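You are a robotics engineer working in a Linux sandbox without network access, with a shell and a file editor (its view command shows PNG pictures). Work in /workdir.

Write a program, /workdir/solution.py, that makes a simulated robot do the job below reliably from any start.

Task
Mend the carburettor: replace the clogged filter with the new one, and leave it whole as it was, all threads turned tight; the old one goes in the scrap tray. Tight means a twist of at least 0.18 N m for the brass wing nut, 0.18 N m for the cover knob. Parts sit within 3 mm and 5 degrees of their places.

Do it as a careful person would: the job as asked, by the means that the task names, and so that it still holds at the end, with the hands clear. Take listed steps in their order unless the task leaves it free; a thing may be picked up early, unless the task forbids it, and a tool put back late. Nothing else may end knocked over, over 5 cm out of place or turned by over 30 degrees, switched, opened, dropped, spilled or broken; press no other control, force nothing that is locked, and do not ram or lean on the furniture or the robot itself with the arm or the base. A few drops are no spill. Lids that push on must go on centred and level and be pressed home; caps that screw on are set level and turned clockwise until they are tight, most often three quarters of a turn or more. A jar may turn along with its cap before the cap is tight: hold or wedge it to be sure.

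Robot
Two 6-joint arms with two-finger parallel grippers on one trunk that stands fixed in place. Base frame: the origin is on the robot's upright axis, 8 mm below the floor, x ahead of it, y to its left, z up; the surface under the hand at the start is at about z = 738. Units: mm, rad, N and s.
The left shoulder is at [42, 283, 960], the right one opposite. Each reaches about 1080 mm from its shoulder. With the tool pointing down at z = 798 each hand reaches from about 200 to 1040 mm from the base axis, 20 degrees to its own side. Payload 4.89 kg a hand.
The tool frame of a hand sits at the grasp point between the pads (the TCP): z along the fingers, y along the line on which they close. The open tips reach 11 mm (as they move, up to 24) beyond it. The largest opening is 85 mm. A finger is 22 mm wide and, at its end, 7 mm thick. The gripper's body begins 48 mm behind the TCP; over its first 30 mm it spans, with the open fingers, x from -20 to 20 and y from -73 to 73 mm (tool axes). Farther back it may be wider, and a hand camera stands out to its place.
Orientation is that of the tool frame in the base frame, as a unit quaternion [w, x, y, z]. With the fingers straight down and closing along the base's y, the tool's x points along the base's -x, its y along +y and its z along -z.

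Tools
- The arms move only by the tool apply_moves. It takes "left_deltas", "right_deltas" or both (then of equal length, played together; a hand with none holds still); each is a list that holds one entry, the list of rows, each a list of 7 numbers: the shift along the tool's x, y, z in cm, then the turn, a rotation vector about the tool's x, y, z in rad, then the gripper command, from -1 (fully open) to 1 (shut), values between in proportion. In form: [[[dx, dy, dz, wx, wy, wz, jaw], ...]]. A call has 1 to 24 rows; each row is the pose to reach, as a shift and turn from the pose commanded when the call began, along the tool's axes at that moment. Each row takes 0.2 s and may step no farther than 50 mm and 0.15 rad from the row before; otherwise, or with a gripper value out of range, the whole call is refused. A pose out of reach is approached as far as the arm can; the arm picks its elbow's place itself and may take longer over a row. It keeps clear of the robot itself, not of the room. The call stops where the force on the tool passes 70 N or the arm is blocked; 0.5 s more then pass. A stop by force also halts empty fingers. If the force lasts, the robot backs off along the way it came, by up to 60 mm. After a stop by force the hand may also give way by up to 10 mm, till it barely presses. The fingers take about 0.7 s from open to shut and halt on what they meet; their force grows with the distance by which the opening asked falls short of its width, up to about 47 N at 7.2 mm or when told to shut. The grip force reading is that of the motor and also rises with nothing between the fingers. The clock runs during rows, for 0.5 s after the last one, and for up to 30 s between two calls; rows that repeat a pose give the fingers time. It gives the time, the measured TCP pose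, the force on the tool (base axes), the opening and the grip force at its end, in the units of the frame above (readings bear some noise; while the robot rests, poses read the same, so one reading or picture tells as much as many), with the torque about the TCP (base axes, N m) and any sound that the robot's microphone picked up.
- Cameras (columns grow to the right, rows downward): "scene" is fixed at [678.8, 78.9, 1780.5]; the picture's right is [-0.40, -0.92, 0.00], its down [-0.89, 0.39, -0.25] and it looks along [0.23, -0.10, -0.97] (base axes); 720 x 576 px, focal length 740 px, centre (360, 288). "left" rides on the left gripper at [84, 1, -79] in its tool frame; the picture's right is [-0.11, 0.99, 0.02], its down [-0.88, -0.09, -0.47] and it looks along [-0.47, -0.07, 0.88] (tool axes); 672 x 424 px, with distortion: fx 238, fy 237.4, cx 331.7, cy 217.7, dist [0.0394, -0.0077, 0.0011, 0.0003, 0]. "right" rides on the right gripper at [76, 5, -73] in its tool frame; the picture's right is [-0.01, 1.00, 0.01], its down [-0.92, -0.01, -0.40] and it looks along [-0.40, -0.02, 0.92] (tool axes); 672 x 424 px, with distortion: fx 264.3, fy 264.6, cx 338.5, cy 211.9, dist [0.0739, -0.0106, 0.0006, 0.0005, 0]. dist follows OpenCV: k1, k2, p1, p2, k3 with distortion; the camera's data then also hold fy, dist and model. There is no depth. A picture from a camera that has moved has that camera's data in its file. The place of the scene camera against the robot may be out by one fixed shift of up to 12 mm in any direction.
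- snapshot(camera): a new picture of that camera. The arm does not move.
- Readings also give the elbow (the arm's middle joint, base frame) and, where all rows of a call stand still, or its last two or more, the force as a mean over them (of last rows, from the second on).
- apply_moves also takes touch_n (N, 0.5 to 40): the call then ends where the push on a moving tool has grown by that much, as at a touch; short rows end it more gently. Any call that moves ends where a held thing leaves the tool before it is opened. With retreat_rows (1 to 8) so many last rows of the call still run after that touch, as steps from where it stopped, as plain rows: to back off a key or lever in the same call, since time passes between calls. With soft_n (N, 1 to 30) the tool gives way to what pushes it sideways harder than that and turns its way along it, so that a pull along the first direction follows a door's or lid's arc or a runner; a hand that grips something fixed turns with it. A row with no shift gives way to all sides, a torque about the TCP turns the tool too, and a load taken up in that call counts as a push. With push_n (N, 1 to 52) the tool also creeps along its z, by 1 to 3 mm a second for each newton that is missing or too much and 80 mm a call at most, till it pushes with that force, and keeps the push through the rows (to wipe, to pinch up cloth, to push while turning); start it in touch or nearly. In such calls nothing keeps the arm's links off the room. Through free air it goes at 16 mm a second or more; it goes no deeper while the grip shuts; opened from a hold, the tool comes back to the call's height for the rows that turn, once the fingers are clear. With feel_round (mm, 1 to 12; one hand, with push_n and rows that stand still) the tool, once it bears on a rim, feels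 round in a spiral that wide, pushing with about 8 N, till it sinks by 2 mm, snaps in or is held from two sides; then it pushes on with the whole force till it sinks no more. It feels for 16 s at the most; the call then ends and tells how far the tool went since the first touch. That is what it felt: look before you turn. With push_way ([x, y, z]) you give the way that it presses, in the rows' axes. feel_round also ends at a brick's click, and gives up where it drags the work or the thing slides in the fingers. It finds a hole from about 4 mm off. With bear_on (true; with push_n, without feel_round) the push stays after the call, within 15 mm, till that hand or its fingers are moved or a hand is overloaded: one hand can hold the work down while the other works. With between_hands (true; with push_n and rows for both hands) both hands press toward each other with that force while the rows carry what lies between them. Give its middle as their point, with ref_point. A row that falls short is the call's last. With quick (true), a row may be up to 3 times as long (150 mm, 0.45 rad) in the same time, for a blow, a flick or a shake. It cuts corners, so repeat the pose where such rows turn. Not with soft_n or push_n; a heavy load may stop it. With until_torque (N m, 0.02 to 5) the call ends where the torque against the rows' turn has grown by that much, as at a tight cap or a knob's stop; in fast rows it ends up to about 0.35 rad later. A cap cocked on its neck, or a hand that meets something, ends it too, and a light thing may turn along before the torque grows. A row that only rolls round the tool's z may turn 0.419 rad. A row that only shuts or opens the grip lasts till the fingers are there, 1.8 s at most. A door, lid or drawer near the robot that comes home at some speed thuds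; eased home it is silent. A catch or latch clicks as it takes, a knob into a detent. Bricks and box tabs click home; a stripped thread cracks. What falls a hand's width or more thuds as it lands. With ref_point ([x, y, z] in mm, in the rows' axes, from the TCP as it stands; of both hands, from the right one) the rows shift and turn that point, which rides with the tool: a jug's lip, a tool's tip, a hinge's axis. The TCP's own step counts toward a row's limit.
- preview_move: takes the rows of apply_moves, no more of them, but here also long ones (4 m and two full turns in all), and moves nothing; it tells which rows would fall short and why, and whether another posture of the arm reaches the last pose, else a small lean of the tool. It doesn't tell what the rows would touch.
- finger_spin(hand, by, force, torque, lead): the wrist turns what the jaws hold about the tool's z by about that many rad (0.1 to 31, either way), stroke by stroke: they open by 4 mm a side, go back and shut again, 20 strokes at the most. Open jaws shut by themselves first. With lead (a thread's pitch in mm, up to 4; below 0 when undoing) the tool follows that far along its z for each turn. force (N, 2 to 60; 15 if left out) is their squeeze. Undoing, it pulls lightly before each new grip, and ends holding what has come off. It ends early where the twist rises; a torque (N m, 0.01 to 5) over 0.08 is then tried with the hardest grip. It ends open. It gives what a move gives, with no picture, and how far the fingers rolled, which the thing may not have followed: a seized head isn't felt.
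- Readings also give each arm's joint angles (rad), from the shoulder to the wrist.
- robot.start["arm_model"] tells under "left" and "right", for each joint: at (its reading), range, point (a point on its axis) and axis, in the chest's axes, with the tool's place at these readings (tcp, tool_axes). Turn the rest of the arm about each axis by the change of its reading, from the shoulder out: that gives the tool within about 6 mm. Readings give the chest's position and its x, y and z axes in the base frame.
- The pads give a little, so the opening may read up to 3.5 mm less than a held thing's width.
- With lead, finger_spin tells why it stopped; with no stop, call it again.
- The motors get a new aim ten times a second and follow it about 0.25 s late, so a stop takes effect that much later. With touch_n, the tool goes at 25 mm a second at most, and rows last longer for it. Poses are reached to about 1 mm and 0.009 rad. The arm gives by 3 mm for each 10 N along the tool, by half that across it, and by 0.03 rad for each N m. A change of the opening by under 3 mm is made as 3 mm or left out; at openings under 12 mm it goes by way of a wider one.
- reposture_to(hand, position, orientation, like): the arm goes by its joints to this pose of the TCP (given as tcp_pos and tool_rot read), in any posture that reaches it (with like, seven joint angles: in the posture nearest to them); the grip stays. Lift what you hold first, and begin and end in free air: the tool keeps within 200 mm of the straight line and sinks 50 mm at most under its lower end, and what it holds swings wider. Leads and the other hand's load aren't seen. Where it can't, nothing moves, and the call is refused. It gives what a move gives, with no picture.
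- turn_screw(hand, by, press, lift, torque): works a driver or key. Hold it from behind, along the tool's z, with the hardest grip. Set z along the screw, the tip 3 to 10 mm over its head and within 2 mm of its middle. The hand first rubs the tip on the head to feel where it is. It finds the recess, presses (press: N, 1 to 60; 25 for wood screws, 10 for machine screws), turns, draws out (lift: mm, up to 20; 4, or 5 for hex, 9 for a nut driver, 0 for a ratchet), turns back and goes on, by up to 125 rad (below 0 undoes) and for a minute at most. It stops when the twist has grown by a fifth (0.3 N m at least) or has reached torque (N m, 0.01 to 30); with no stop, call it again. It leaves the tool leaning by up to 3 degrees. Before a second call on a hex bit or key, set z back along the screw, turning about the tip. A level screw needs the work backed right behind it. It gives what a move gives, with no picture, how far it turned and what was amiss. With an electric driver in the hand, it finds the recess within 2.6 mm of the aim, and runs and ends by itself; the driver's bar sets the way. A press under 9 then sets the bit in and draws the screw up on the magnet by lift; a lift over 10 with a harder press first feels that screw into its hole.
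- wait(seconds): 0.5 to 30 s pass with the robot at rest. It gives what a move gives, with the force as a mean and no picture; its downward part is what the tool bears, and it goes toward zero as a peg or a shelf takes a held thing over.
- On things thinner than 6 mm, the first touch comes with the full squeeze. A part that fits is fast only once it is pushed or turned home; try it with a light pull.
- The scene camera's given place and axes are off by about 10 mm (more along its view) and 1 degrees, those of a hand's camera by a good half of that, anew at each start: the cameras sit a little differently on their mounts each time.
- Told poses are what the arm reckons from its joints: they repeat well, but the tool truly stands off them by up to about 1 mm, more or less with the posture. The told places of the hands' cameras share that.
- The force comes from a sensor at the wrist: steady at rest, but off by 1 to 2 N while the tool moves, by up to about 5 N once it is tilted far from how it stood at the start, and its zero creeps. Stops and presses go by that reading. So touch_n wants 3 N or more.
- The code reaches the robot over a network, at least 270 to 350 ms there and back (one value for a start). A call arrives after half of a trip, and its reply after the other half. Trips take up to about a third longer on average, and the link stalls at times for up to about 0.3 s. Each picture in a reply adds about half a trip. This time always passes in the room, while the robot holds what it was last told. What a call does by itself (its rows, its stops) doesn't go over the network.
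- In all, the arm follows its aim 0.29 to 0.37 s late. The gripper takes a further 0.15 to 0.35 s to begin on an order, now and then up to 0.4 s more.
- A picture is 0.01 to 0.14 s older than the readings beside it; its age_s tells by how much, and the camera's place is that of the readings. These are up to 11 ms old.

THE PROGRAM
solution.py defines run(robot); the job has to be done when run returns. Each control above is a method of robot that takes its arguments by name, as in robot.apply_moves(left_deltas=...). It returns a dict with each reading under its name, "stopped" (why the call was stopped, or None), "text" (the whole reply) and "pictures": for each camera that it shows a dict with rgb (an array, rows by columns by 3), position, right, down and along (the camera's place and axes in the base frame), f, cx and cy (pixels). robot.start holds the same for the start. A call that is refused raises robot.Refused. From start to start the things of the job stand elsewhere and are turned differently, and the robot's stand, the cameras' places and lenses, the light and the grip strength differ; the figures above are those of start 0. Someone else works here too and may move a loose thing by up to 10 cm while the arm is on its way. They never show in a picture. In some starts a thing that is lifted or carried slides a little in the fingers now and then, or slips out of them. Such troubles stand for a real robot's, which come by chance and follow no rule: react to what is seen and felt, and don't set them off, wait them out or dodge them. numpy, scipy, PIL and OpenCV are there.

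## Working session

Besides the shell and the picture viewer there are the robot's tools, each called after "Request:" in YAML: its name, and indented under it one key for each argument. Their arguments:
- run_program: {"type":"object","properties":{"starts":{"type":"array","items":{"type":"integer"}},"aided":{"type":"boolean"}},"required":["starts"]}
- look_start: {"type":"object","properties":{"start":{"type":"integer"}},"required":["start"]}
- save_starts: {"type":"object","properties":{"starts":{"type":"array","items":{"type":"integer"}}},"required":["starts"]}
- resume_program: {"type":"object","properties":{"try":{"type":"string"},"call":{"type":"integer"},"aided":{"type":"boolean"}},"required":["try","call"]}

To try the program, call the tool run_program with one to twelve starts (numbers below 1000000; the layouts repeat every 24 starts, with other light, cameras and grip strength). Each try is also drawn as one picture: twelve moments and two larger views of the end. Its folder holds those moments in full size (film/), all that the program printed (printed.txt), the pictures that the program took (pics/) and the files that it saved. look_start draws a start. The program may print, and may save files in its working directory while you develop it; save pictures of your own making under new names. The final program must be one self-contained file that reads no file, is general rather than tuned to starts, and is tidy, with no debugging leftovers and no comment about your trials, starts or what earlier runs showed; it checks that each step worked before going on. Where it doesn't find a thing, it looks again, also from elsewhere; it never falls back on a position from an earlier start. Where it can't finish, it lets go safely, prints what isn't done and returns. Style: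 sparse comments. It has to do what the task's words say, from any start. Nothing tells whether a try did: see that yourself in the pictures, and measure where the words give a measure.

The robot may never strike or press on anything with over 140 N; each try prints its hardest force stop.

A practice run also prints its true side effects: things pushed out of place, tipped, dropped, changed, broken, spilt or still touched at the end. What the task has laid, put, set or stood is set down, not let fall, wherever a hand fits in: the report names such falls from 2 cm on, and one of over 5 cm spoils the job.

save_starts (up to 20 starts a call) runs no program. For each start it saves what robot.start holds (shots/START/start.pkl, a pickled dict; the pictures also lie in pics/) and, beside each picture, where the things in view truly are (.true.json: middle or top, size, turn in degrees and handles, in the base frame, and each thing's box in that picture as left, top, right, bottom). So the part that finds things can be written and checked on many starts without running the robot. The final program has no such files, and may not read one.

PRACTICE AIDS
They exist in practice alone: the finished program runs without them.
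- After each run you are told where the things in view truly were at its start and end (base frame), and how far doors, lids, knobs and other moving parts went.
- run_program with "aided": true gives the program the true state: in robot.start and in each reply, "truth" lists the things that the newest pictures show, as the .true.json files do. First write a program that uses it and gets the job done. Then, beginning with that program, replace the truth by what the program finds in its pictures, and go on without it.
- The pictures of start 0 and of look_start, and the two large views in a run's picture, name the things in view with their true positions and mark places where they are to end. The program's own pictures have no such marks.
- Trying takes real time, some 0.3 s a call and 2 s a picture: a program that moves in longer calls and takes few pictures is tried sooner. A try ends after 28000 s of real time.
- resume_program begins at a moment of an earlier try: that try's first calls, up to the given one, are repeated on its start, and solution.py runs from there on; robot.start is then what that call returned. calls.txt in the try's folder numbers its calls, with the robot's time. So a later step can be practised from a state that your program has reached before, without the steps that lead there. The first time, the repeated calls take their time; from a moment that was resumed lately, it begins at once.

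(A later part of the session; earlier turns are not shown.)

```bash
cd /workdir && ls -la . dev runs && cat dev/motion.py
```

```text
.:
total 76
drwxr-xr-x  8 agent agent  4096 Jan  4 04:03 .
drwxr-xr-x 22 root  root   4096 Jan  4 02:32 ..
drwxr-xr-x  2 agent agent  4096 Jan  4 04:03 __pycache__
drwxr-xr-x  2 agent agent  4096 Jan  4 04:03 dev
drwxr-xr-x  2 agent agent  4096 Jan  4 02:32 pics
drwxr-xr-x 32 agent agent  4096 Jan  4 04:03 runs
drwxr-xr-x 42 agent agent  4096 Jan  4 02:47 shots
-rw-r--r--  1 agent agent 42638 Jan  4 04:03 solution.py
drwxr-xr-x  3 agent agent  4096 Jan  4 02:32 start0

dev:
total 92
drwxr-xr-x 2 agent agent  4096 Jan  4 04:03 .
drwxr-xr-x 8 agent agent  4096 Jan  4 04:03 ..
-rw-r--r-- 1 agent agent  3283 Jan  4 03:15 base.py
-rw-r--r-- 1 agent agent   132 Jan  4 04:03 build.sh
-rw-r--r-- 1 agent agent  3181 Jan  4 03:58 cal0.py
-rw-r--r-- 1 agent agent   806 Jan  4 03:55 data.py
-rw-r--r-- 1 agent agent 20643 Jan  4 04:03 job.py
-rw-r--r-- 1 agent agent   978 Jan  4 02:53 mont.py
-rw-r--r-- 1 agent agent  6100 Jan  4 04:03 motion.py
-rw-r--r-- 1 agent agent  2676 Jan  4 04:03 rec.py
-rw-r--r-- 1 agent agent  1865 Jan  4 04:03 shapes.py
-rw-r--r-- 1 agent agent 11354 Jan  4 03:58 sight.py
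-rw-r--r-- 1 agent agent   861 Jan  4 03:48 top.py
-rw-r--r-- 1 agent agent   280 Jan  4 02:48 truth.py
-rw-r--r-- 1 agent agent  2179 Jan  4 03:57 tune.py

runs:
total 128
drwxr-xr-x 32 agent agent 4096 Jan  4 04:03 .
drwxr-xr-x  8 agent agent 4096 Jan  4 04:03 ..
drwxr-xr-x  4 agent agent 4096 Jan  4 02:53 003_start0
drwxr-xr-x  4 agent agent 4096 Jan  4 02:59 004_start0
drwxr-xr-x  4 agent agent 4096 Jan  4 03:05 005_start0
drwxr-xr-x  4 agent agent 4096 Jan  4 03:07 006_start0
drwxr-xr-x  4 agent agent 4096 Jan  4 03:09 007_start0
drwxr-xr-x  4 agent agent 4096 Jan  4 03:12 008_start0
drwxr-xr-x  4 agent agent 4096 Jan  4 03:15 009_start0
drwxr-xr-x  4 agent agent 4096 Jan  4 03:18 010_start0
drwxr-xr-x  4 agent agent 4096 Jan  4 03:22 011_start0
drwxr-xr-x  4 agent agent 4096 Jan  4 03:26 012_start0
drwxr-xr-x  4 agent agent 4096 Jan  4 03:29 013_start0
drwxr-xr-x  4 agent agent 4096 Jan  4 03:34 014_start0
drwxr-xr-x  4 agent agent 4096 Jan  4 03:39 015_start0
drwxr-xr-x  4 agent agent 4096 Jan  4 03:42 016_start0
drwxr-xr-x  4 agent agent 4096 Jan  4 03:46 017_start0
drwxr-xr-x  4 agent agent 4096 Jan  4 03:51 018_start1
drwxr-xr-x  4 agent agent 4096 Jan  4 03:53 019_start15
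drwxr-xr-x  4 agent agent 4096 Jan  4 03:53 019_start16
drwxr-xr-x  4 agent agent 4096 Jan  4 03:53 019_start17
drwxr-xr-x  4 agent agent 4096 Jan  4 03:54 019_start18
drwxr-xr-x  4 agent agent 4096 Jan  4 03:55 019_start19
drwxr-xr-x  4 agent agent 4096 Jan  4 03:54 019_start2
drwxr-xr-x  4 agent agent 4096 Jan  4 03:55 019_start20
drwxr-xr-x  4 agent agent 4096 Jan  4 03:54 019_start21
drwxr-xr-x  4 agent agent 4096 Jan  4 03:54 019_start4
drwxr-xr-x  4 agent agent 4096 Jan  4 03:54 019_start7
drwxr-xr-x  4 agent agent 4096 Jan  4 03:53 019_start8
drwxr-xr-x  4 agent agent 4096 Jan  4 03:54 019_start9
drwxr-xr-x  4 agent agent 4096 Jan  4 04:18 020_start3
drwxr-xr-x  4 agent agent 4096 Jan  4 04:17 020_start5
import cv2
import numpy as np
from scipy import ndimage
from scipy.spatial.transform import Rotation

UP = np.array([0.0, 0.0, 1.0])
TURN = 2 * np.pi


class Trouble(Exception):
    """A step did not work out; it may be tried again."""


def spin(vector):
    return Rotation.from_rotvec(vector).as_matrix()


def unit(v):
    return v / (np.linalg.norm(v, axis=-1, keepdims=True) + 1e-12)


def wrap(angle, period=TURN):
    return (angle + period / 2) % period - period / 2


def apart(a, b):
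    return float(np.hypot(a[0] - b[0], a[1] - b[1]))


def at_height(point, z):
    return np.array([point[0], point[1], z], float)


def tool_frame(yaw, lean=0.0):
    """Fingers down, closing line level; lean swings the fingers toward the camera's side."""
    return spin(UP * yaw) @ np.diag([-1.0, 1.0, -1.0]) @ spin([0.0, lean, 0.0])


def tip_length(gap):
    return np.sqrt(57.5 ** 2 - (gap / 2 - 5.5) ** 2) - 33.0


class Arm:
    """One arm, with the pose that it was last told."""

    LINKS, OFFSET, WRIST, TOOL = 817.0, 134.0, 100.0, 242.0

    def __init__(self, robot, side):
        self.robot, self.side = robot, side
        self.sign = 1 if side == "left" else -1
        self.base = np.array([60.0, 420.0 * self.sign, 960.0])
        self.reply = robot.start if "clock" in robot.start else robot.wait(seconds=0.5)
        self.opening = min(self.gap, 85.0)
        self.held = None
        self.resync()

    def read(self, name):
        return np.array(self.reply[f"{self.side}_{name}"], float)

    @property
    def pos(self):
        return self.read("tcp_pos")

    @property
    def rot(self):
        return Rotation.from_quat(np.roll(self.read("tool_rot"), -1)).as_matrix()

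    @property
    def gap(self):
        return float(self.read("finger_gap"))

    @property
    def force(self):
        return self.read("mean force" if f"{self.side}_mean force" in self.reply else "wrist_force")

    @property
    def twist(self):
        return self.sign * self.read("joint angles")[6]

    @property
    def yaw(self):
        rough = self.twist - self.sign * self.read("joint angles")[0]
        return rough + wrap(np.arctan2(-self.aim_rot[0, 1], self.aim_rot[1, 1]) - rough)

    @property
    def lean(self):
        return np.arctan2(self.aim_rot[2, 0], -self.aim_rot[2, 2])

    def resync(self):
        self.aim, self.aim_rot = self.pos, self.rot

    def heading(self, point):
        """Yaw of the tool over a point when the wrist is not twisted."""
        way = np.asarray(point)[:2] - self.base[:2]
        return np.arctan2(way[1], way[0]) + self.sign * np.arcsin(self.OFFSET / np.hypot(*way))

    def slack(self, pos, yaw, lean=0.0):
        """How far the arm is from full stretch at this pose, in mm."""
        along = tool_frame(yaw, lean)[:, 2]
        wrist = pos - self.TOOL * along
        normal = spin(UP * self.heading(wrist))[:, 1]
        return self.LINKS - np.linalg.norm(wrist - self.WRIST * unit(np.cross(along, normal)) - self.base)

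    def reachable(self, pos, yaw, lean=0.0):
        """The pose's position, drawn toward the shoulder as far as needed."""
        pos = np.array(pos, float)
        while self.slack(pos, yaw, lean) < 2:
            pos[:2] -= unit(pos[:2] - self.base[:2])
        return pos

    def play(self, poses, **options):
        """Runs (position, rotation, opening) rows in one call; true if it was stopped."""
        rows, last = [], np.zeros(3)
        for pos, rot, opening in poses:
            turn = Rotation.from_matrix(self.aim_rot.T @ rot).as_rotvec()
            last = min(turn, turn - TURN * unit(turn), key=lambda t: np.linalg.norm(t - last))
            shift = self.aim_rot.T @ (pos - self.aim) / 10
            rows.append([*map(float, shift), *map(float, last), float(np.clip(1 - opening / 42.5, -1, 1))])
        self.reply = self.robot.apply_moves(**{f"{self.side}_deltas": [rows]}, **options)
        begin = self.aim
        self.aim, self.aim_rot, self.opening = poses[-1]
        stopped = self.reply["stopped"]
        if stopped and "row's line" in stopped:
            way = unit(self.aim - begin)
            self.aim = begin + way * (way @ (self.pos - begin))
        elif stopped or "push_n" in options or "short" in self.reply["text"]:
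            self.resync()
        if self.held and self.gap < self.opening + 1.2 or stopped and "left the" in stopped:
            name, self.held = self.held.name, None
            raise Trouble(f"the {name} slipped out of the fingers")
        return bool(stopped)

    def move(self, pos=None, yaw=None, lean=None, opening=None, step=40.0, rest=0, **options):
        """Goes along a straight line; true if it was stopped on the way."""
        begin = np.array([*self.aim, self.yaw, self.lean])
        end = begin.copy()
        for part, value in ((slice(0, 3), pos), (3, yaw), (4, lean)):
            if value is not None:
                end[part] = value
        opening = self.opening if opening is None else opening
        way = end - begin
        count = int(max(1, np.ceil(np.linalg.norm(way[:3]) / step), np.ceil(np.hypot(*way[3:]) / 0.125)))
        line = [begin + way * min(k / count, 1) for k in range(1, count + rest + 1)]
        poses = [(p[:3], tool_frame(*p[3:]), opening) for p in line]
        return any(self.play(poses[k:k + 24], **options) for k in range(0, len(poses), 24))

    def roll(self, angle, sink=0.0, opening=None, step=0.4, **options):
        """Turns clockwise about the tool's axis, after setting the opening if one is given."""
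        poses = [] if opening is None else [(self.aim, self.aim_rot, opening)]
        opening = self.opening if opening is None else opening
        count = int(max(1, np.ceil(abs(angle) / step)))
        for share in np.arange(1, count + 1) / count:
            poses.append((self.aim + self.aim_rot[:, 2] * sink * share,
                          self.aim_rot @ spin(UP * angle * share), opening))
        return self.play(poses, **options)

    def grip(self, opening, rest=0):
        self.play([(self.aim, self.aim_rot, opening)] * (1 + rest))
        return self.gap
```

```bash
cd /workdir && cat dev/sight.py dev/shapes.py dev/rec.py
```

```text
class Solid:
    """A profile of (radius, height) corners swept round the z axis along an outline."""

    def __init__(self, profile, bore=0.0, outline=np.ones_like, count=72, rot=np.eye(3), shift=(0, 0, 0), creases=True):
        self.profile, self.bore, self.outline = np.array(profile, float), bore, outline
        self.rot, self.shift = rot, np.array(shift, float)
        corners = np.array([(bore, profile[0][1]), *profile, (bore, profile[-1][1])], float)
        pitch = max(1.2, TURN * self.profile[:, 0].max() / count)
        loop = np.vstack([np.linspace(a, b, int(np.hypot(*(b - a)) / pitch) + 1, endpoint=False)
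                          for a, b in zip(corners, np.roll(corners, -1, 0))])
        angle = np.arange(count) * TURN / count
        radius = np.maximum(loop[:, :1], 0.01) * outline(angle)
        mesh = np.dstack([radius * np.cos(angle), radius * np.sin(angle), loop[:, 1:] + 0 * angle]) @ rot.T + shift
        ring, rib = np.roll(mesh, -1, 1) - mesh, np.roll(mesh, -1, 0) - mesh
        face = unit(np.cross(ring + np.roll(ring, -1, 0), rib))
        real = np.concatenate([radius, radius]) > 0.1
        self.points = np.concatenate([mesh + ring / 2, mesh + rib / 2])[real]
        self.ways = unit(np.concatenate([ring, rib])[real])
        self.faces = np.stack([np.concatenate([face, face])[real],
                               np.concatenate([np.roll(face, 1, 0), np.roll(face, 1, 1)])[real]])
        self.sharp = creases & (np.sum(self.faces[0] * self.faces[1], -1) < 0.5)

    def contains(self, points):
        x, y, z = np.moveaxis((points - self.shift) @ self.rot, -1, 0)
        radii, heights = self.profile.T
        inside = (z > heights[0] + 0.2) & (z < heights[-1] - 0.2)
        x, y, z = x[inside], y[inside], z[inside]
        radius = np.hypot(x, y) / self.outline(np.arctan2(y, x))
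        inside[inside] = (radius > self.bore * 1.04) & (radius < np.interp(z, heights, radii) - 0.3)
        return inside

    def edges(self, eye):
        """Points, directions and outward ways of the edges that face the eye, and which lie on the outline."""
        front = np.sum(self.faces * (eye - self.points), -1) > 0
        limb = front[0] != front[1]
        seen = limb | (self.sharp & front[0])
        return self.points[seen], self.ways[seen], self.faces.sum(0)[seen], limb[seen]


def oblong(aspect, power=60):
    return lambda a: (np.abs(np.cos(a)) ** power + np.abs(np.sin(a) / aspect) ** power) ** (-1 / power)


class Thing:
    """A shape at a place; pos is the middle of its foot."""

    def __init__(self, name, pos, rot=np.eye(3), scale=1.0):
        self.name, self.pos, self.rot, self.scale = name, np.array(pos, float), rot, scale
        self.solids = SHAPES[name]

    def moved(self, shift=0.0, turn=(0, 0, 0), growth=0.0):
        """Shifted, and turned about the middle of its top."""
        rot, scale = spin(turn) @ self.rot, self.scale * (1 + growth)
        return Thing(self.name, self.top + shift - rot[:, 2] * self.height * (1 + growth), rot, scale)

    def outward(self, points):
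        return (points * self.scale) @ self.rot.T + self.pos

    def inward(self, points):
        return (points - self.pos) @ self.rot / self.scale

    @property
    def height(self):
        return self.solids[0].profile[-1, 1] * self.scale

    @property
    def radius(self):
        return self.solids[0].profile[:, 0].max() * self.scale

    @property
    def top(self):
        return self.pos + self.rot[:, 2] * self.height

    @property
    def yaw(self):
        return np.arctan2(self.rot[1, 0], self.rot[0, 0])

    @property
    def tilt(self):
        return np.arccos(np.clip(self.rot[2, 2], -1, 1))


class View:
    """A picture with the camera that took it."""

    def __init__(self, picture, fix=np.zeros(9), hand=None):
        self.rgb = cv2.GaussianBlur(np.asarray(picture["rgb"], np.float32), (0, 0), 0.7)
        self.told_eye = np.array(picture["position"], float)
        self.told_axes = np.array([picture[axis] for axis in ("right", "down", "along")], float)
        self.told_focal = np.array([picture["f"], picture.get("fy", picture["f"])], float)
        self.told_centre = np.array([picture["cx"], picture["cy"]], float) - 0.5
        self.dist = np.array(picture.get("dist", np.zeros(5)), float)
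        self.adjust(fix)
        self.clear = np.zeros(self.rgb.shape[:2], np.uint8)
        self.clear[3:-3, 3:-3] = 1
        if hand is not None:
            self.mask_fingers(*hand)

    def adjust(self, fix):
        self.eye = self.told_eye + fix[:3] @ self.told_axes
        self.axes = spin(fix[3:6]) @ self.told_axes
        self.centre = self.told_centre + fix[6:8]
        self.focal = self.told_focal * (1 + fix[8])

    def bend(self, flat):
        k1, k2, p1, p2, k3 = self.dist
        x, y = flat[..., 0], flat[..., 1]
        r2 = np.minimum(x * x + y * y, 3.5)
        gain = 1 + r2 * (k1 + r2 * (k2 + r2 * k3))
        return np.stack([x * gain + 2 * p1 * x * y + p2 * (r2 + 2 * x * x),
                         y * gain + 2 * p2 * x * y + p1 * (r2 + 2 * y * y)], -1)

    def project(self, points):
        local = (points - self.eye) @ self.axes.T
        flat = np.clip(local[..., :2] / np.maximum(local[..., 2:], 1.0), -8, 8)
        return self.bend(flat) * self.focal + self.centre

    def on_level(self, pixels, z):
        """Where the pixels' rays meet the height z."""
        flat = bent = (np.asarray(pixels) - self.centre) / self.focal
        for _ in range(8):
            flat = flat + bent - self.bend(flat)
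        ray = flat @ self.axes[:2] + self.axes[2]
        return self.eye + ray * (z - self.eye[2]) / np.minimum(ray[..., 2:], -1e-3)

    def mask_fingers(self, pos, rot, gap, margin):
        tip = tip_length(gap)
        for side in (-1, 1):
            levels = [(tip + margin, 11, 0, 8), (tip - 38, 11, 0, 24), (tip - 42, 19, 0, 40), (-70, 20, 0, 45)]
            rings = [[(x * (half + margin), side * (gap / 2 + y), z) for x in (-1, 1)
                      for y in (inner - margin, outer + margin)] for z, half, inner, outer in levels]
            for lower, upper in zip(rings, rings[1:]):
                pixels = self.project(np.array(lower + upper) @ rot.T + pos)
                cv2.fillConvexPoly(self.clear, cv2.convexHull(pixels.round().astype(np.int32)), 0)

    def edges(self, thing, others=()):
        """The thing's edge points in sight: in its own axes, as pixels, their normals, and if on its outline."""
        local, ways, outs, limb = map(np.concatenate, zip(*(s.edges(thing.inward(self.eye)) for s in thing.solids)))
        points = thing.outward(local)
        pixels = self.project(points)
        normals = unit(self.project(thing.outward(local + 0.1 * ways)) - pixels)[:, ::-1] * [1, -1]
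        normals *= np.sign(np.sum(normals * (self.project(thing.outward(local + 0.1 * outs)) - pixels), 1))[:, None]
        steps = np.concatenate([np.arange(1.5, 20, 1.5), np.arange(20, 190, 4.0)])
        rays = points[:, None] + unit(self.eye - points)[:, None] * steps[:, None]
        seen = sample(self.clear, pixels[None])[0] > 0
        for body in (thing, *(other.moved(1.0 * UP, growth=0.04) for other in others if other is not thing)):
            for solid in body.solids:
                seen[seen] = ~solid.contains(body.inward(rays[seen])).any(1)
        return local[seen], pixels[seen], normals[seen], limb[seen]

    def seek(self, pixels, normals, reach, image=None):
        """Offset along each normal to the best edge, and its strength; a given image has to fall outward."""
        offsets = np.arange(-reach - 1, reach + 1.1, 0.5)
        strip = sample(self.rgb if image is None else image, pixels[:, None] + normals[:, None] * offsets[:, None])
        slope = strip[:, :-2] - strip[:, 2:]
        slope = np.linalg.norm(slope, axis=-1) if image is None else np.maximum(slope, 0) * 60
        left, middle, right = slope[:, :-2], slope[:, 1:-1], slope[:, 2:]
        peaks = middle * ((middle >= left) & (middle > right))
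        best = np.argmax(peaks * np.exp(-(offsets[2:-2] / reach) ** 2), 1)
        pick = np.arange(len(best)), best
        fine = (left - right)[pick] / np.minimum((left - 2 * middle + right)[pick], -1e-6) / 4
        return offsets[2:-2][best] + np.clip(fine, -0.5, 0.5), peaks[pick]


def sample(image, pixels):
    if not pixels.size:
        return np.zeros(pixels.shape[:2] + image.shape[2:])
    return cv2.remap(image, pixels.astype(np.float32), None, cv2.INTER_LINEAR)


def ramp(value, low, high):
    return np.clip((value - low) / (high - low), 0, 1).astype(np.float32)


def fit(views, build, spread, reaches, start=None, images=None):
    """Fits the edges of the things that build(values) sets up; spread is how far the values may stray from 0.

    Gives the values and, per view and thing, the share of its edge points that were met and their number."""
    spread = np.array(spread, float)
    values = np.zeros(len(spread)) if start is None else np.array(start, float)
    free = np.flatnonzero(spread)
    for reach in reaches:
        things, marks = build(values), []
        for k, view in enumerate(views):
            for n, thing in enumerate(things):
                local, pixels, normals, limb = view.edges(thing, [*things, *getattr(view, "blockers", ())])
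                offset, strength = view.seek(pixels, normals, reach, images and images[k])
                weight = ramp(strength, 2.5, 9.0) * (limb if images else 1)
                marks.append((view, n, local, pixels + normals * offset[:, None], normals, weight))

        def misses(trial):
            placed = build(trial)
            return np.concatenate([np.sum((view.project(placed[n].outward(local)) - goal) * normals, 1)
                                   for view, n, local, goal, normals, _ in marks])

        weights, noise = np.concatenate([mark[-1] for mark in marks]), reach / 4
        miss = misses(values)
        slopes = np.stack([(misses(values + 1e-3 * spread * (np.arange(len(spread)) == k)) - miss) * 1e3 for k in free], 1)
        change = np.zeros(len(free))
        for softness in (3, 2, 1, 1):
            trust = weights / (1 + ((miss + slopes @ change) / (noise * softness)) ** 2) ** 2 / (2 * noise) ** 2
            change = -np.linalg.solve(slopes.T * trust @ slopes + np.eye(len(free)),
                                      slopes.T @ (trust * miss) + values[free] / spread[free])
        values[free] += change * spread[free]
    met = (np.abs(misses(values)) < 0.8) * weights
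    fit.last = misses(values), weights, marks
    parts = np.split(met, np.cumsum([len(mark[-1]) for mark in marks])[:-1])
    counts = np.reshape([len(part) for part in parts], (len(views), -1))
    return values, np.reshape([part.sum() for part in parts], counts.shape) / np.maximum(counts, 1), counts


def edge_match(view, thing, shifts=np.zeros((1, 3)), others=(), span=1.0):
    """How well the picture's edges follow the thing's, for each shift of it."""
    local, _, normals, _ = view.edges(thing, others)
    if len(local) < 8:
        return np.zeros(len(shifts))
    pixels = view.project(thing.outward(local) + shifts[:, None])
    step = sample(view.rgb, pixels + span * normals) - sample(view.rgb, pixels - span * normals)
    return np.mean(np.tanh(np.linalg.norm(step, axis=-1) / 50) * sample(view.clear, pixels), 1)

def make_shapes(d):
    arc = np.linspace(0, np.pi / 2, 5)
    lobes = lambda a: 1 - d['ka'] * (1 - np.cos(6 * a))
    element = [Solid([(d['f0'], d['fz']), (d['fr'], 47), (d['fr'], d['fh'])], bore=d['fb'])]
    wings = [Solid([(d['wl'], -d['wt']), (d['wl'], d['wt'])], outline=oblong(d['ww'] / d['wl'], 2), count=32, creases=False,
                   rot=spin(UP * a) @ spin([0, -d['wa'], 0]) @ spin([np.pi / 2, 0, 0]), shift=(d['wx'] * np.cos(a), 0, d['wz'])) for a in (0, np.pi)]
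    return {
    "base": [Solid([(d['bx']+d['bw'], d['b0']), (d['bx'], d['bt'])], outline=oblong(d['by'] / d['bx']), count=160, creases=False)] + [Solid([(d['sr'], d['bt']), (d['sr'], d['st'])], count=16, shift=(i * d['sx'], j * d['sy'], 0), creases=False) for i in (-1, 1) for j in (-1, 1)],
    "dish": [Solid([(30, 13), (d['dr'], 44), (d['dr'], 56)], creases=False)],
    "cover": [Solid([(d['c0'], d['cz0']), *zip(d['cr'] - d['cq'] * (1 - np.cos(arc)), d['cz'] + d['cp'] * np.sin(arc)),
                     (d['nr'], d['cz'] + d['cp'] + 0.5), (d['nr'], d['ch'])], bore=d['cb'], creases=False)],
    "knob": [Solid([(9, 0), (9, d['kz']), (d['kr'], d['kz']), (d['kr'], d['kc']), (d['kr'] - 1, 18.6)], count=96, creases=False, outline=lobes)],
    "old filter": element, "new filter": element,
    "plate": [Solid([(d['p0'], d['pz']), (d['pr'], d['ph'])], bore=d['pb'])],
    "nut": [Solid([(d['h0'], d['hz']), (d['hr'], d['hh'])], bore=d['hb'], count=40), *wings],
    }
D = dict(bx=77.05, by=61.56, bt=13.1, b0=2.7, bw=-0.45, c0=39.3, cz0=0.6, cr=39.3, cq=5.75, cz=55.5, cp=11.2, nr=23.7, ch=83.1, cb=3.3, kz=8.5, kr=17.24, kc=17.9, ka=0.082, seat=51.85, sr=4.0, st=14.8, sx=68.2, sy=52.7,
    dr=42, f0=30, fz=0, fr=30, fh=51.75, fb=18.5, p0=30, pz=0, pr=30, ph=8, pb=4.3, h0=8, hz=0, hr=7.6, hh=11, hb=4.3, wl=8, ww=4.8, wt=1.6, wa=0.6, wx=12, wz=11)
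SHAPES = make_shapes(D)
import pickle, time
np.set_printoptions(suppress=True, precision=2, linewidth=200)
LOG = open('log.txt', 'w')
def log(*a): print(*a, file=LOG, flush=True)
class Rec:
    """Development wrapper: logs calls and stores what each picture was taken with."""
    def __init__(s, robot):
        s.r = robot; s.start = robot.start; s.Refused = robot.Refused
        s.last = robot.start; s.shots = []; s.tag = ''; s.n = 0; s.T = {}; s.shown = {}; s.news = []
        s.note(robot.start)
        for c in robot.start.get('pictures', {}): s.store(c, robot.start)
    def note(s, r):
        for t in r.get('truth', []):
            k = t['name'] + ('/top' if 'top' in t else ''); o = s.shown.get(k); s.T[k] = t
            if 'centre' in t and (o is None or np.abs(np.subtract(o['centre'], t['centre'])).max() > 0.5 or abs(o['tilt'] - t['tilt']) > 0.5 or abs(o['yaw'] - t['yaw']) > 1.5):
                s.shown[k] = t; s.news.append('      T %s %s yaw %d tilt %d %s' % (k, [int(v) for v in t['centre']], t['yaw'], t['tilt'], [int(v) for v in t['foot_top_z']]))
    def flush(s):
        for n in s.news: log(n)
        s.news = []
    def store(s, c, r):
        p = dict(r['pictures'][c]); p['png'] = cv2.imencode('.png', p.pop('rgb'))[1]
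        s.shots.append(dict(n=s.n, cam=c, tag=s.tag, pic=p, truth=r.get('truth'), T=dict(s.T),
                            state={k: v for k, v in s.last.items() if k not in ('pictures', 'text', 'truth')}))
    def snapshot(s, camera):
        r = s.r.snapshot(camera=camera); s.n += 1; s.note(r); s.store(camera, r)
        log('   #%d snap %s %s (shot %d)' % (s.n, camera, s.tag, len(s.shots) - 1)); s.flush()
        return r
    def __getattr__(s, name):
        f = getattr(s.r, name)
        def call(**kw):
            r = f(**kw); s.n += 1; s.last = r; s.note(r)
            h = kw.get('hand') or ('left' if 'left_deltas' in kw else 'right')
            rows = kw.get(h + '_deltas', [[[0] * 7]])[0]
            extra = [x[:150] for x in r['text'].split('\n') if not x.startswith(('left_', 'right_', 'chest', 'clock', 'left joints', 'right joints'))]
            if 'clock' in r:
                log('   #%d t%.0f %s %s n%d' % (s.n, r['clock'], h[0], '' if name == 'apply_moves' else name, len(rows)), np.array(rows[-1]) * [10, 10, 10, 1, 1, 1, 1], {k: v for k, v in kw.items() if 'deltas' not in k} or '',
                  'p', r[h + '_tcp_pos'], 'q6', r[h + '_joint angles'][6], 'F', r.get(h + '_mean force', r[h + '_wrist_force']), 'M', r[h + '_moment'], 'g', r[h + '_finger_gap'], r[h + '_grasp_force'], extra or ''); s.flush()
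            return r
        return call
    def save(s): pickle.dump(s.shots, open('shots.pkl', 'wb'))
```

```bash
cd /workdir && cat dev/job.py
```

```text
# Heights over the table and widths, at the carburettor's nominal size.
STUD = 146.0
SEAT = {"old filter": 51.85, "new filter": 51.85, "plate": 103.6, "nut": 111.8, "cover": 51.85, "knob": 135.0}
THREAD = {"nut": 7.0, "knob": 5.5}
WIDTH = {"old filter": 60.0, "new filter": 60.0, "plate": 60.0, "nut": 16.4, "cover": 47.6, "knob": 33.2}
FINGERTIPS = {"old filter": 28.0, "new filter": 28.0, "plate": 1.5, "nut": 3.0, "cover": 67.7, "knob": 3.5}
LEANING = ("old filter", "new filter", "cover")
CAMERA_SPREAD = [4, 4, 4, 0.008, 0.008, 0.008, 1, 1, 0.005]
FAR_TWIST = 2.7
TRUE = {"old filter": "clogged filter", "new filter": "new filter", "plate": "filter end plate", "nut": "brass wing nut", "cover": "air filter cover", "knob": "cover knob", "base": "mower carburettor", "tray": "scrap tray"}


def redness(view):
    red, green, blue = np.moveaxis(view.rgb, -1, 0)
    return ramp(red / (np.maximum(green, blue) + 8), 1.7, 2.3)


class Job:
    def __init__(self, robot):
        self.robot = robot
        self.left, self.right = Arm(robot, "left"), Arm(robot, "right")
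        self.things = {}
        self.mounted = ["old filter", "plate", "nut", "cover", "knob"]
        self.busy = None
        self.scale, self.bias = 1.0, np.zeros(3)
        for arm in (self.left, self.right):
            view = View(robot.start["pictures"][arm.side])
            arm.fix = np.zeros(9)
            arm.bracket = view.told_axes @ (arm.pos - view.told_eye), view.told_axes @ arm.rot

    def true(self, name):
        t = self.robot.T[TRUE[name]]
        if t["tilt"] > 25:
            raise SystemExit("%s tipped %s" % (name, t))
        return Thing(name if name != "tray" else "base", at_height(t["centre"], t["foot_top_z"][0] + 30 * np.sin(np.radians(t["tilt"]))) + self.bias, spin(UP * np.radians(t["yaw"])), self.scale)

    def level(self, height):
        return self.base.pos + UP * height * self.scale

    def look(self, arm, tag="", margin=1.5):
        self.robot.tag = tag
        view = View(self.robot.snapshot(camera=arm.side)["pictures"][arm.side], arm.fix)
        view.tool = view.told_eye + arm.bracket[0] @ view.told_axes, view.told_axes.T @ arm.bracket[1]
        view.mask_fingers(*view.tool, arm.gap, margin)
        self.robot.shots[-1].update(fix=arm.fix, tool=view.tool, held=arm.held and vars(self.carried(arm)) | {"solids": None}, mounted=list(self.mounted),
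                                    base=getattr(self, "base", None) and vars(self.base) | {"solids": None})
        return view

    def carried(self, arm, tool=None):
        pos, rot = tool or (arm.pos, arm.rot)
        return Thing(arm.held.name, pos + rot @ arm.held.pos, rot @ arm.held.rot, self.scale)

    def hold(self, arm, thing, tool=None):
        pos, rot = tool or (arm.pos, arm.rot)
        arm.held = Thing(thing.name, rot.T @ (thing.pos - pos), rot.T @ thing.rot, self.scale)

    def withdraw(self, arm):
        if arm is self.busy:
            self.rise(arm)
            self.busy = None
        home = np.array([500.0, arm.sign * 400, 1040])
        arm.move(home, arm.heading(home) + arm.twist, 0)

    def use(self, arm):
        if self.busy is not arm:
            self.withdraw(self.left if arm is self.right else self.right)
            self.busy = arm

    def clear_height(self, arm):
        """Height of the TCP at which the hand and its load pass over everything."""
        highest = self.level(STUD + 14 * ("knob" in self.mounted))[2]
        return highest + 8 + max(23, arm.pos[2] - self.carried(arm).pos[2] if arm.held else 0)

    def rise(self, arm):
        if arm.aim[2] < self.clear_height(arm) - 3:
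            arm.move(arm.reachable(at_height(arm.aim, self.clear_height(arm)), arm.yaw, arm.lean))

    def travel(self, arm, pos, yaw, lean=0.0, opening=None):
        self.use(arm)
        if apart(pos, arm.aim) > 25 or abs(yaw - arm.yaw) > 0.5:
            self.rise(arm)
            over = at_height(pos, max(pos[2], self.clear_height(arm)))
            swing = yaw - arm.heading(pos) - arm.twist
            if abs(swing) > 0.7 and not (arm.held and lean):
                if abs(arm.lean) > 0.05:
                    arm.move(arm.reachable(arm.aim, 0), lean=0)
                arm.roll(-swing)
            arm.move(arm.reachable(over, yaw, lean), yaw, lean, opening)
        pos = arm.reachable(pos, yaw, lean)
        if np.linalg.norm(pos - arm.aim) > 0.3 or abs(yaw - arm.yaw) + abs(lean - arm.lean) > 0.01 or opening not in (None, arm.opening):
            arm.move(pos, yaw, lean, opening)

    def steer(self, arm, point, goal):
        """Brings a point of the tool's frame over the goal, sinking by up to 4.5 mm."""
        for _ in range(3):
            miss = at_height(goal - arm.pos - arm.rot @ point, 0)
            if np.linalg.norm(miss) < 0.3:
                break
            arm.move(arm.aim + miss - 1.5 * UP)
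        log("steered", goal - arm.pos - arm.rot @ point)

    def calibrate(self, arm):
        top = self.level(STUD + 8)
        back = at_height(unit(arm.base[:2] - top[:2]), 0)
        first = arm is self.worker
        poses = [(90, 75, 0, 0), (0, 55, -2.7, 0), (0, 50, -1.4, 0), (0, 50, 0, 0), (0, 50, 1.4, 0), (0, 50, 2.7, 0), (0, 50, 2.7, 0.5)]
        views = []
        for inward, height, twist, lean in poses:
            pos = top + inward * back + height * UP
            self.travel(arm, pos, arm.heading(pos) + twist, lean, 85)
            views.append(self.look(arm, "cal" if first else "cal2", 6))
        guess = self.base

        def build(values):
            for view in views:
                view.adjust(values[:9])
            scale = guess.scale + values[12]
            foot = top + values[9:12] - UP * (STUD + 8) * scale
            return [Thing("cover", foot + UP * SEAT["cover"] * scale, scale=scale),
                    Thing("base", foot, spin(UP * values[13]), scale),
                    Thing("knob", foot + UP * (SEAT["knob"] * scale + values[15]), spin(UP * values[14]), scale)]

        spread = CAMERA_SPREAD + ([30, 30, 15, 0.05] if first else [30, 30, 0.5, 0.0005]) + [9, 9, 1.5]
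        values = fit(views, lambda v: build(v)[:1], spread, [40, 25, 12, 6], images=[redness(v) for v in views])[0]
        for n, period in ((1, np.pi), (2, np.pi / 3)):
            def match(angle):
                values[12 + n] = angle
                things = build(values)
                return sum(edge_match(view, things[n], others=things[:1] * (n == 1), span=2.5)[0] for view in views)
            values[12 + n] = max(np.arange(0, period, 0.07), key=match)
            values, shares, _ = fit(views, lambda v: build(v)[:n + 1], spread, [6, 3, 2, 1.5], values)
        log("calibrated", arm.side, values, shares.T)
        arm.fix = values[:9]
        self.things["cover"], self.base, self.things["knob"] = build(values)
        self.scale = self.base.scale

    def track(self, arm, view):
        """Follows the carburettor by its base plate."""
        if apart(self.true("base").pos, self.base.pos) > 4 or abs(wrap(self.true("base").yaw - self.base.yaw, np.pi)) > 0.06:
            log("BASE MOVED")
            self.base = Thing("base", at_height(self.true("base").pos, self.base.pos[2]), self.true("base").rot, self.scale)
        view.blockers = [Thing("dish", self.base.pos, scale=self.scale), *(self.seated(name) for name in self.mounted)]
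        view.blockers += [self.carried(arm)] if arm.held else []
        build = lambda v: [self.base.moved([v[0], v[1], 0], UP * v[2])]
        values, share, count = fit([view], build, [3, 3, 0.06], [5, 3, 1.5])
        view.blockers = []
        log("track", values, share, count)
        if share[0, 0] > 0.6 and count[0, 0] > 50:
            self.base = build(values)[0]

    def seated(self, name):
        return Thing(name, self.level(SEAT[name]), scale=self.scale)

    def locate(self, arm, name):
        view = self.look(arm, "locate " + name)
        true = self.true(name)
        if name in self.mounted:
            self.track(arm, view)
            if apart(true.pos, self.base.pos) < 1.6 or name in THREAD:
                true.pos[:2] = self.base.pos[:2]
            if name not in THREAD:
                true.pos[2] = self.level(SEAT[name])[2]
        elif name in self.things and apart(true.pos, self.things[name].pos) < 2:
            true.pos = self.things[name].pos
        self.things[name] = true
        return true

    def grasp_point(self, thing, yaw, lean):
        pad = thing.pos + thing.rot[:, 2] * (FINGERTIPS[thing.name] * self.scale + 9 * np.cos(lean) + 11 * abs(np.sin(lean)))
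        return pad - tool_frame(yaw, lean)[:, 2] * (tip_length(WIDTH[thing.name] * self.scale) - 9)

    def lean_for(self, arm, name, *feet):
        """The least lean with which the arm holds the part at all these places, if there is one."""
        for lean in (0.35, 0.45, 0.55, 0.65, 0.75) if name in LEANING else (0.0,):
            poses = [(Thing(name, foot, scale=self.scale), arm.heading(foot) + FAR_TWIST) for foot in feet]
            if all(arm.slack(self.grasp_point(thing, yaw, lean), yaw, lean) > (12 if lean else 0) for thing, yaw in poses):
                return lean
        return None

    def hover(self, arm, name, twist, lean=0.0):
        """Goes over the part with open fingers until it is seen right below them."""
        thing = self.seated(name) if name in self.mounted else self.things[name]
        opening = min(85, WIDTH[name] * self.scale + (28 if name == "nut" else 18))
        for _ in range(4):
            yaw = arm.heading(thing.pos) + twist
            self.travel(arm, self.grasp_point(thing, yaw, lean) + UP * (30 if name in THREAD and name in self.mounted else 45), yaw, lean, opening)
            before, thing = thing, self.locate(arm, name)
            if apart(before.pos, thing.pos) < 12:
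                if name == "nut":
                    yaw += wrap(thing.yaw - yaw, np.pi)
                return thing, yaw
        raise Trouble(f"the {name} does not stay where it was seen")

    def reach_round(self, arm, thing, yaw, lean=0.0):
        point = self.grasp_point(thing, yaw, lean)
        if abs(yaw - arm.yaw) > 0.3 and not lean:
            arm.roll(arm.yaw - yaw)
        if apart(point, arm.aim) > 3 or abs(yaw - arm.yaw) > 0.02:
            arm.move(arm.reachable(at_height(point, arm.aim[2] - 5), yaw, lean), yaw)
        if arm.move(point + 2 * UP, touch_n=6):
            raise Trouble(f"the fingers met something on the way to the {thing.name}")
        arm.move(arm.aim + point - arm.pos)

    def take(self, arm, thing):
        width = WIDTH[thing.name] * self.scale
        gap = arm.grip(0 if thing.name == "nut" else width - 5.5)
        if abs(gap - width) > 3:
            raise Trouble(f"the fingers did not close on the {thing.name}")
        self.hold(arm, thing)
        arm.held.pos[1] -= arm.held.top[1]

    def let_go(self, arm):
        thing, arm.held = self.carried(arm), None
        self.things[thing.name] = thing
        arm.grip(min(85, WIDTH[thing.name] * self.scale + (28 if thing.name == "nut" else 16)))

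    def pick(self, arm, name, goal):
        where = self.level(STUD + 10) if name in self.mounted else self.things[name].pos + 40 * UP
        lean = self.lean_for(arm, name, where, goal)
        if lean is None:
            raise SystemExit("out of reach")
        thing, yaw = self.hover(arm, name, FAR_TWIST if lean else 0, lean)
        self.reach_round(arm, thing, yaw, lean)
        self.take(arm, thing)
        self.look(arm, "taken " + name)
        if name in self.mounted:
            self.lift_off(arm)

    def lift_off(self, arm):
        name = arm.held.name
        self.mounted.remove(name)
        if arm.move(arm.aim + UP * (self.level(STUD)[2] + 8 - self.carried(arm).pos[2]), touch_n=9):
            raise SystemExit(f"the {name} catches on the stud")
        self.look(arm, "lifted " + name)

    def carry(self, arm, foot, yaw=None):
        yaw = arm.heading(foot) + (arm.twist if abs(arm.lean) > 0.2 else 0) if yaw is None else yaw
        lean = arm.lean if abs(arm.lean) > 0.2 else 0.0
        self.travel(arm, foot - tool_frame(yaw, lean) @ arm.held.pos, yaw, lean)

    def lower(self, arm, z, touch=3.5):
        """Lowers the held part until it bears on something; gives the height of its foot over z."""
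        arm.move(arm.aim + UP * (z - 5 - self.carried(arm).pos[2]), step=3.5, touch_n=touch)
        return self.carried(arm).pos[2] - z

    def set_down(self, arm, place):
        self.carry(arm, place + 18 * UP)
        self.look(arm, "over place " + arm.held.name)
        log("set down at", self.lower(arm, place[2]))
        name = arm.held.name
        self.let_go(arm)
        arm.move(arm.reachable(arm.aim + 45 * UP, arm.yaw, arm.lean))
        self.look(arm, "left " + name)

    def put_on(self, arm):
        """Lowers the held part over the stud until it rests."""
        name = arm.held.name
        rest = self.level(SEAT[name] + THREAD.get(name, 0))[2]
        self.carry(arm, self.level(STUD) + 9 * UP)
        self.track(arm, self.look(arm, "over stud " + name))
        if name in LEANING:
            self.steer(arm, arm.held.pos, self.base.pos)
            arm.move(arm.aim + UP * (rest + 22 - self.carried(arm).pos[2]), touch_n=5)
            self.look(arm, "near seat " + name)
        self.steer(arm, arm.held.top if name == "cover" else arm.held.pos, self.base.pos)
        for attempt in range(4):
            short = self.lower(arm, rest, 4)
            log("PUT", name, attempt, "short %.1f" % short)
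            if short < 2:
                break
            self.look(arm, "blocked " + name)
            arm.move(rest=3, push_n=8, feel_round=4)
        else:
            raise SystemExit(f"the {name} does not go on")
        self.let_go(arm)
        self.mounted.append(name)
        if name not in THREAD:
            arm.move(arm.reachable(arm.aim + 45 * UP, arm.yaw, arm.lean))
            self.locate(arm, name)

    def regrip(self, arm, name, twist, look):
        """Opens, turns the wrist to about this twist, and sets the fingers round the nut or knob again."""
        arm.held = None
        turn = arm.twist - twist
        if name == "nut":
            turn = np.round(turn / np.pi) * np.pi
        arm.roll(turn, opening=WIDTH[name] * self.scale + (28 if name == "nut" else 11))
        if look:
            thing = self.locate(arm, name)
            yaw = arm.yaw + (wrap(thing.yaw - arm.yaw, np.pi) if name == "nut" else 0)
            miss = self.grasp_point(thing, yaw, 0) - arm.pos
            if np.linalg.norm(miss) > 0.8 or abs(yaw - arm.yaw) > 0.06:
                arm.move(arm.aim + miss, yaw, 0)

    def squeeze(self, name):
        return 0 if name == "nut" else WIDTH[name] * self.scale - 5.5

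    def unscrew(self, name):
        arm = self.worker
        half = np.pi / 2 if name == "nut" else 2.7
        thing, yaw = self.hover(arm, name, -0.9)
        self.reach_round(arm, thing, yaw)
        arm.grip(self.squeeze(name))
        for _ in range(4):
            arm.roll(-0.13)
        self.track(arm, self.look(arm, "cracked " + name))
        for stroke in range(40):
            turn = half - arm.twist
            arm.roll(-turn, -turn / TURN, self.squeeze(name))
            self.things[name].pos[2] += turn / TURN
            if self.things[name].pos[2] > self.level(SEAT[name] + THREAD[name])[2] - 1.0:
                low, aim = arm.pos[2], arm.aim
                self.take(arm, self.things[name])
                if not arm.move(aim + 5 * UP, step=2, touch_n=3.5) and arm.pos[2] > low + 3.5:
                    log("FREE", name, stroke)
                    return self.lift_off(arm)
                arm.move(aim)
            self.regrip(arm, name, -half, stroke % 3 == 0 or arm.held)
        raise SystemExit(f"the {name} does not come off")

    def screw_on(self, name):
        arm = self.worker
        half = np.pi / 2 if name == "nut" else 2.7
        for stroke in range(40):
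            self.regrip(arm, name, half - 0.3, stroke % 3 == 0)
            zero = arm.read("moment")[2]
            turn = half + arm.twist
            near = self.things[name].pos[2] - self.level(SEAT[name])[2] < turn / TURN + 1.0
            if arm.roll(turn, turn / TURN, self.squeeze(name), 0.25 if near else 0.4, until_torque=0.1 if near else 0.2):
                if arm.twist < -1.8:
                    self.regrip(arm, name, 1.0, True)
                    arm.grip(self.squeeze(name))
                twists = []
                while len(twists) < 12 and sum(t > 0.33 for t in twists) < 2 and not (len(twists) > 6 and max(twists) < 0.1):
                    arm.roll(0.08)
                    twists.append(arm.read("moment")[2] - zero)
                log("TWISTS", name, stroke, np.array(twists))
                if max(twists) > 0.2:
                    break
            else:
                self.things[name].pos[2] -= turn / TURN
        arm.grip(WIDTH[name] * self.scale + 28)
        arm.move(arm.reachable(arm.aim + 30 * UP, 0))
        self.locate(arm, name)

    def choose_places(self):
        spots = [np.array([x, y, self.base.pos[2]]) for x in self.base.pos[0] - np.arange(120, 190, 10) for y in self.base.pos[1] + np.arange(-350, 350, 10)]
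        taken = [(self.base.pos, 175), (self.true("new filter").pos, 150), (self.true("tray").pos, 170), (self.robot.T.get("air cleaner board", {"centre": [0, 0]})["centre"], 210)]
        self.places = {}
        for name in ("plate", "nut", "old filter", "knob", "cover"):
            arms = (self.left, self.right) if name == "old filter" else (self.worker,)
            good = [s for s in spots if all(apart(s, p) > r for p, r in taken) and all(apart(s, arm.base) < (960 if name in LEANING else 880) for arm in arms)]
            self.places[name] = min(good, key=lambda s: apart(s, self.base.pos - [200, 0, 0]))
            taken.append((self.places[name], 100))
        log("places", self.places)

    def work(self):
        self.base = self.true("base").moved([6, -5, 3])
        self.scale = self.base.scale = 0.97
        arm = self.worker = min((self.left, self.right), key=lambda a: apart(a.base, self.base.pos))
        self.calibrate(arm)
        self.bias = self.base.pos - self.true("base").pos
        self.bias[2] = self.level(125)[2] - self.robot.T["air filter cover"]["foot_top_z"][1] + 10 * self.scale
        log("bias", self.bias, self.scale)
        keep = self.base, dict(self.things), self.scale
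        self.calibrate(self.left if arm is self.right else self.right)
        self.base, self.things, self.scale = keep
        self.choose_places()
        over_stud = self.level(STUD + 10)
        for name in ("knob", "cover", "nut", "plate"):
            log("=====", "off", name)
            self.unscrew(name) if name in THREAD else self.pick(arm, name, self.places[name])
            self.set_down(arm, self.places[name])
        log("===== old filter")
        tray = lambda: self.true("tray").pos + 4 * UP + at_height(unit(self.right.base - self.true("tray").pos), 0) * np.clip(apart(self.right.base, self.true("tray").pos) - 1000, 0, 15)
        if self.lean_for(self.right, "old filter", over_stud, tray() + 40 * UP) is None:
            self.pick(self.left, "old filter", self.places["old filter"])
            self.set_down(self.left, self.places["old filter"])
        self.pick(self.right, "old filter", tray() + 40 * UP)
        self.carry(self.right, tray() + 150 * UP - [90, 30, 0])
        self.look(self.right, "tray")
        self.carry(self.right, tray() + 50 * UP)
        self.look(self.right, "tray")
        self.set_down(self.right, tray())
        log("===== new filter")
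        self.things["new filter"] = self.true("new filter")
        tilted = self.robot.T["new filter"]["tilt"] > 2
        self.pick(self.left, "new filter", over_stud)
        if tilted:
            self.set_down(self.left, self.places["old filter"])
            self.pick(self.left, "new filter", over_stud)
        self.put_on(self.left)
        for name in ("plate", "nut", "cover", "knob"):
            log("=====", "on", name)
            self.pick(arm, name, over_stud)
            self.put_on(arm)
            if name in THREAD:
                self.screw_on(name)
        self.withdraw(arm)


def run(robot):
    rec = Rec(robot)
    job = Job(rec)
    try:
        job.work()
        print("done")
    except (Trouble, SystemExit) as trouble:
        print("TROUBLE", trouble)
        log("TROUBLE", trouble)
        job.look(job.busy, "trouble")
        rec.wait(seconds=2)
        job.look(job.busy, "trouble")
    finally:
        rec.snapshot(camera="scene")
        rec.save()
```

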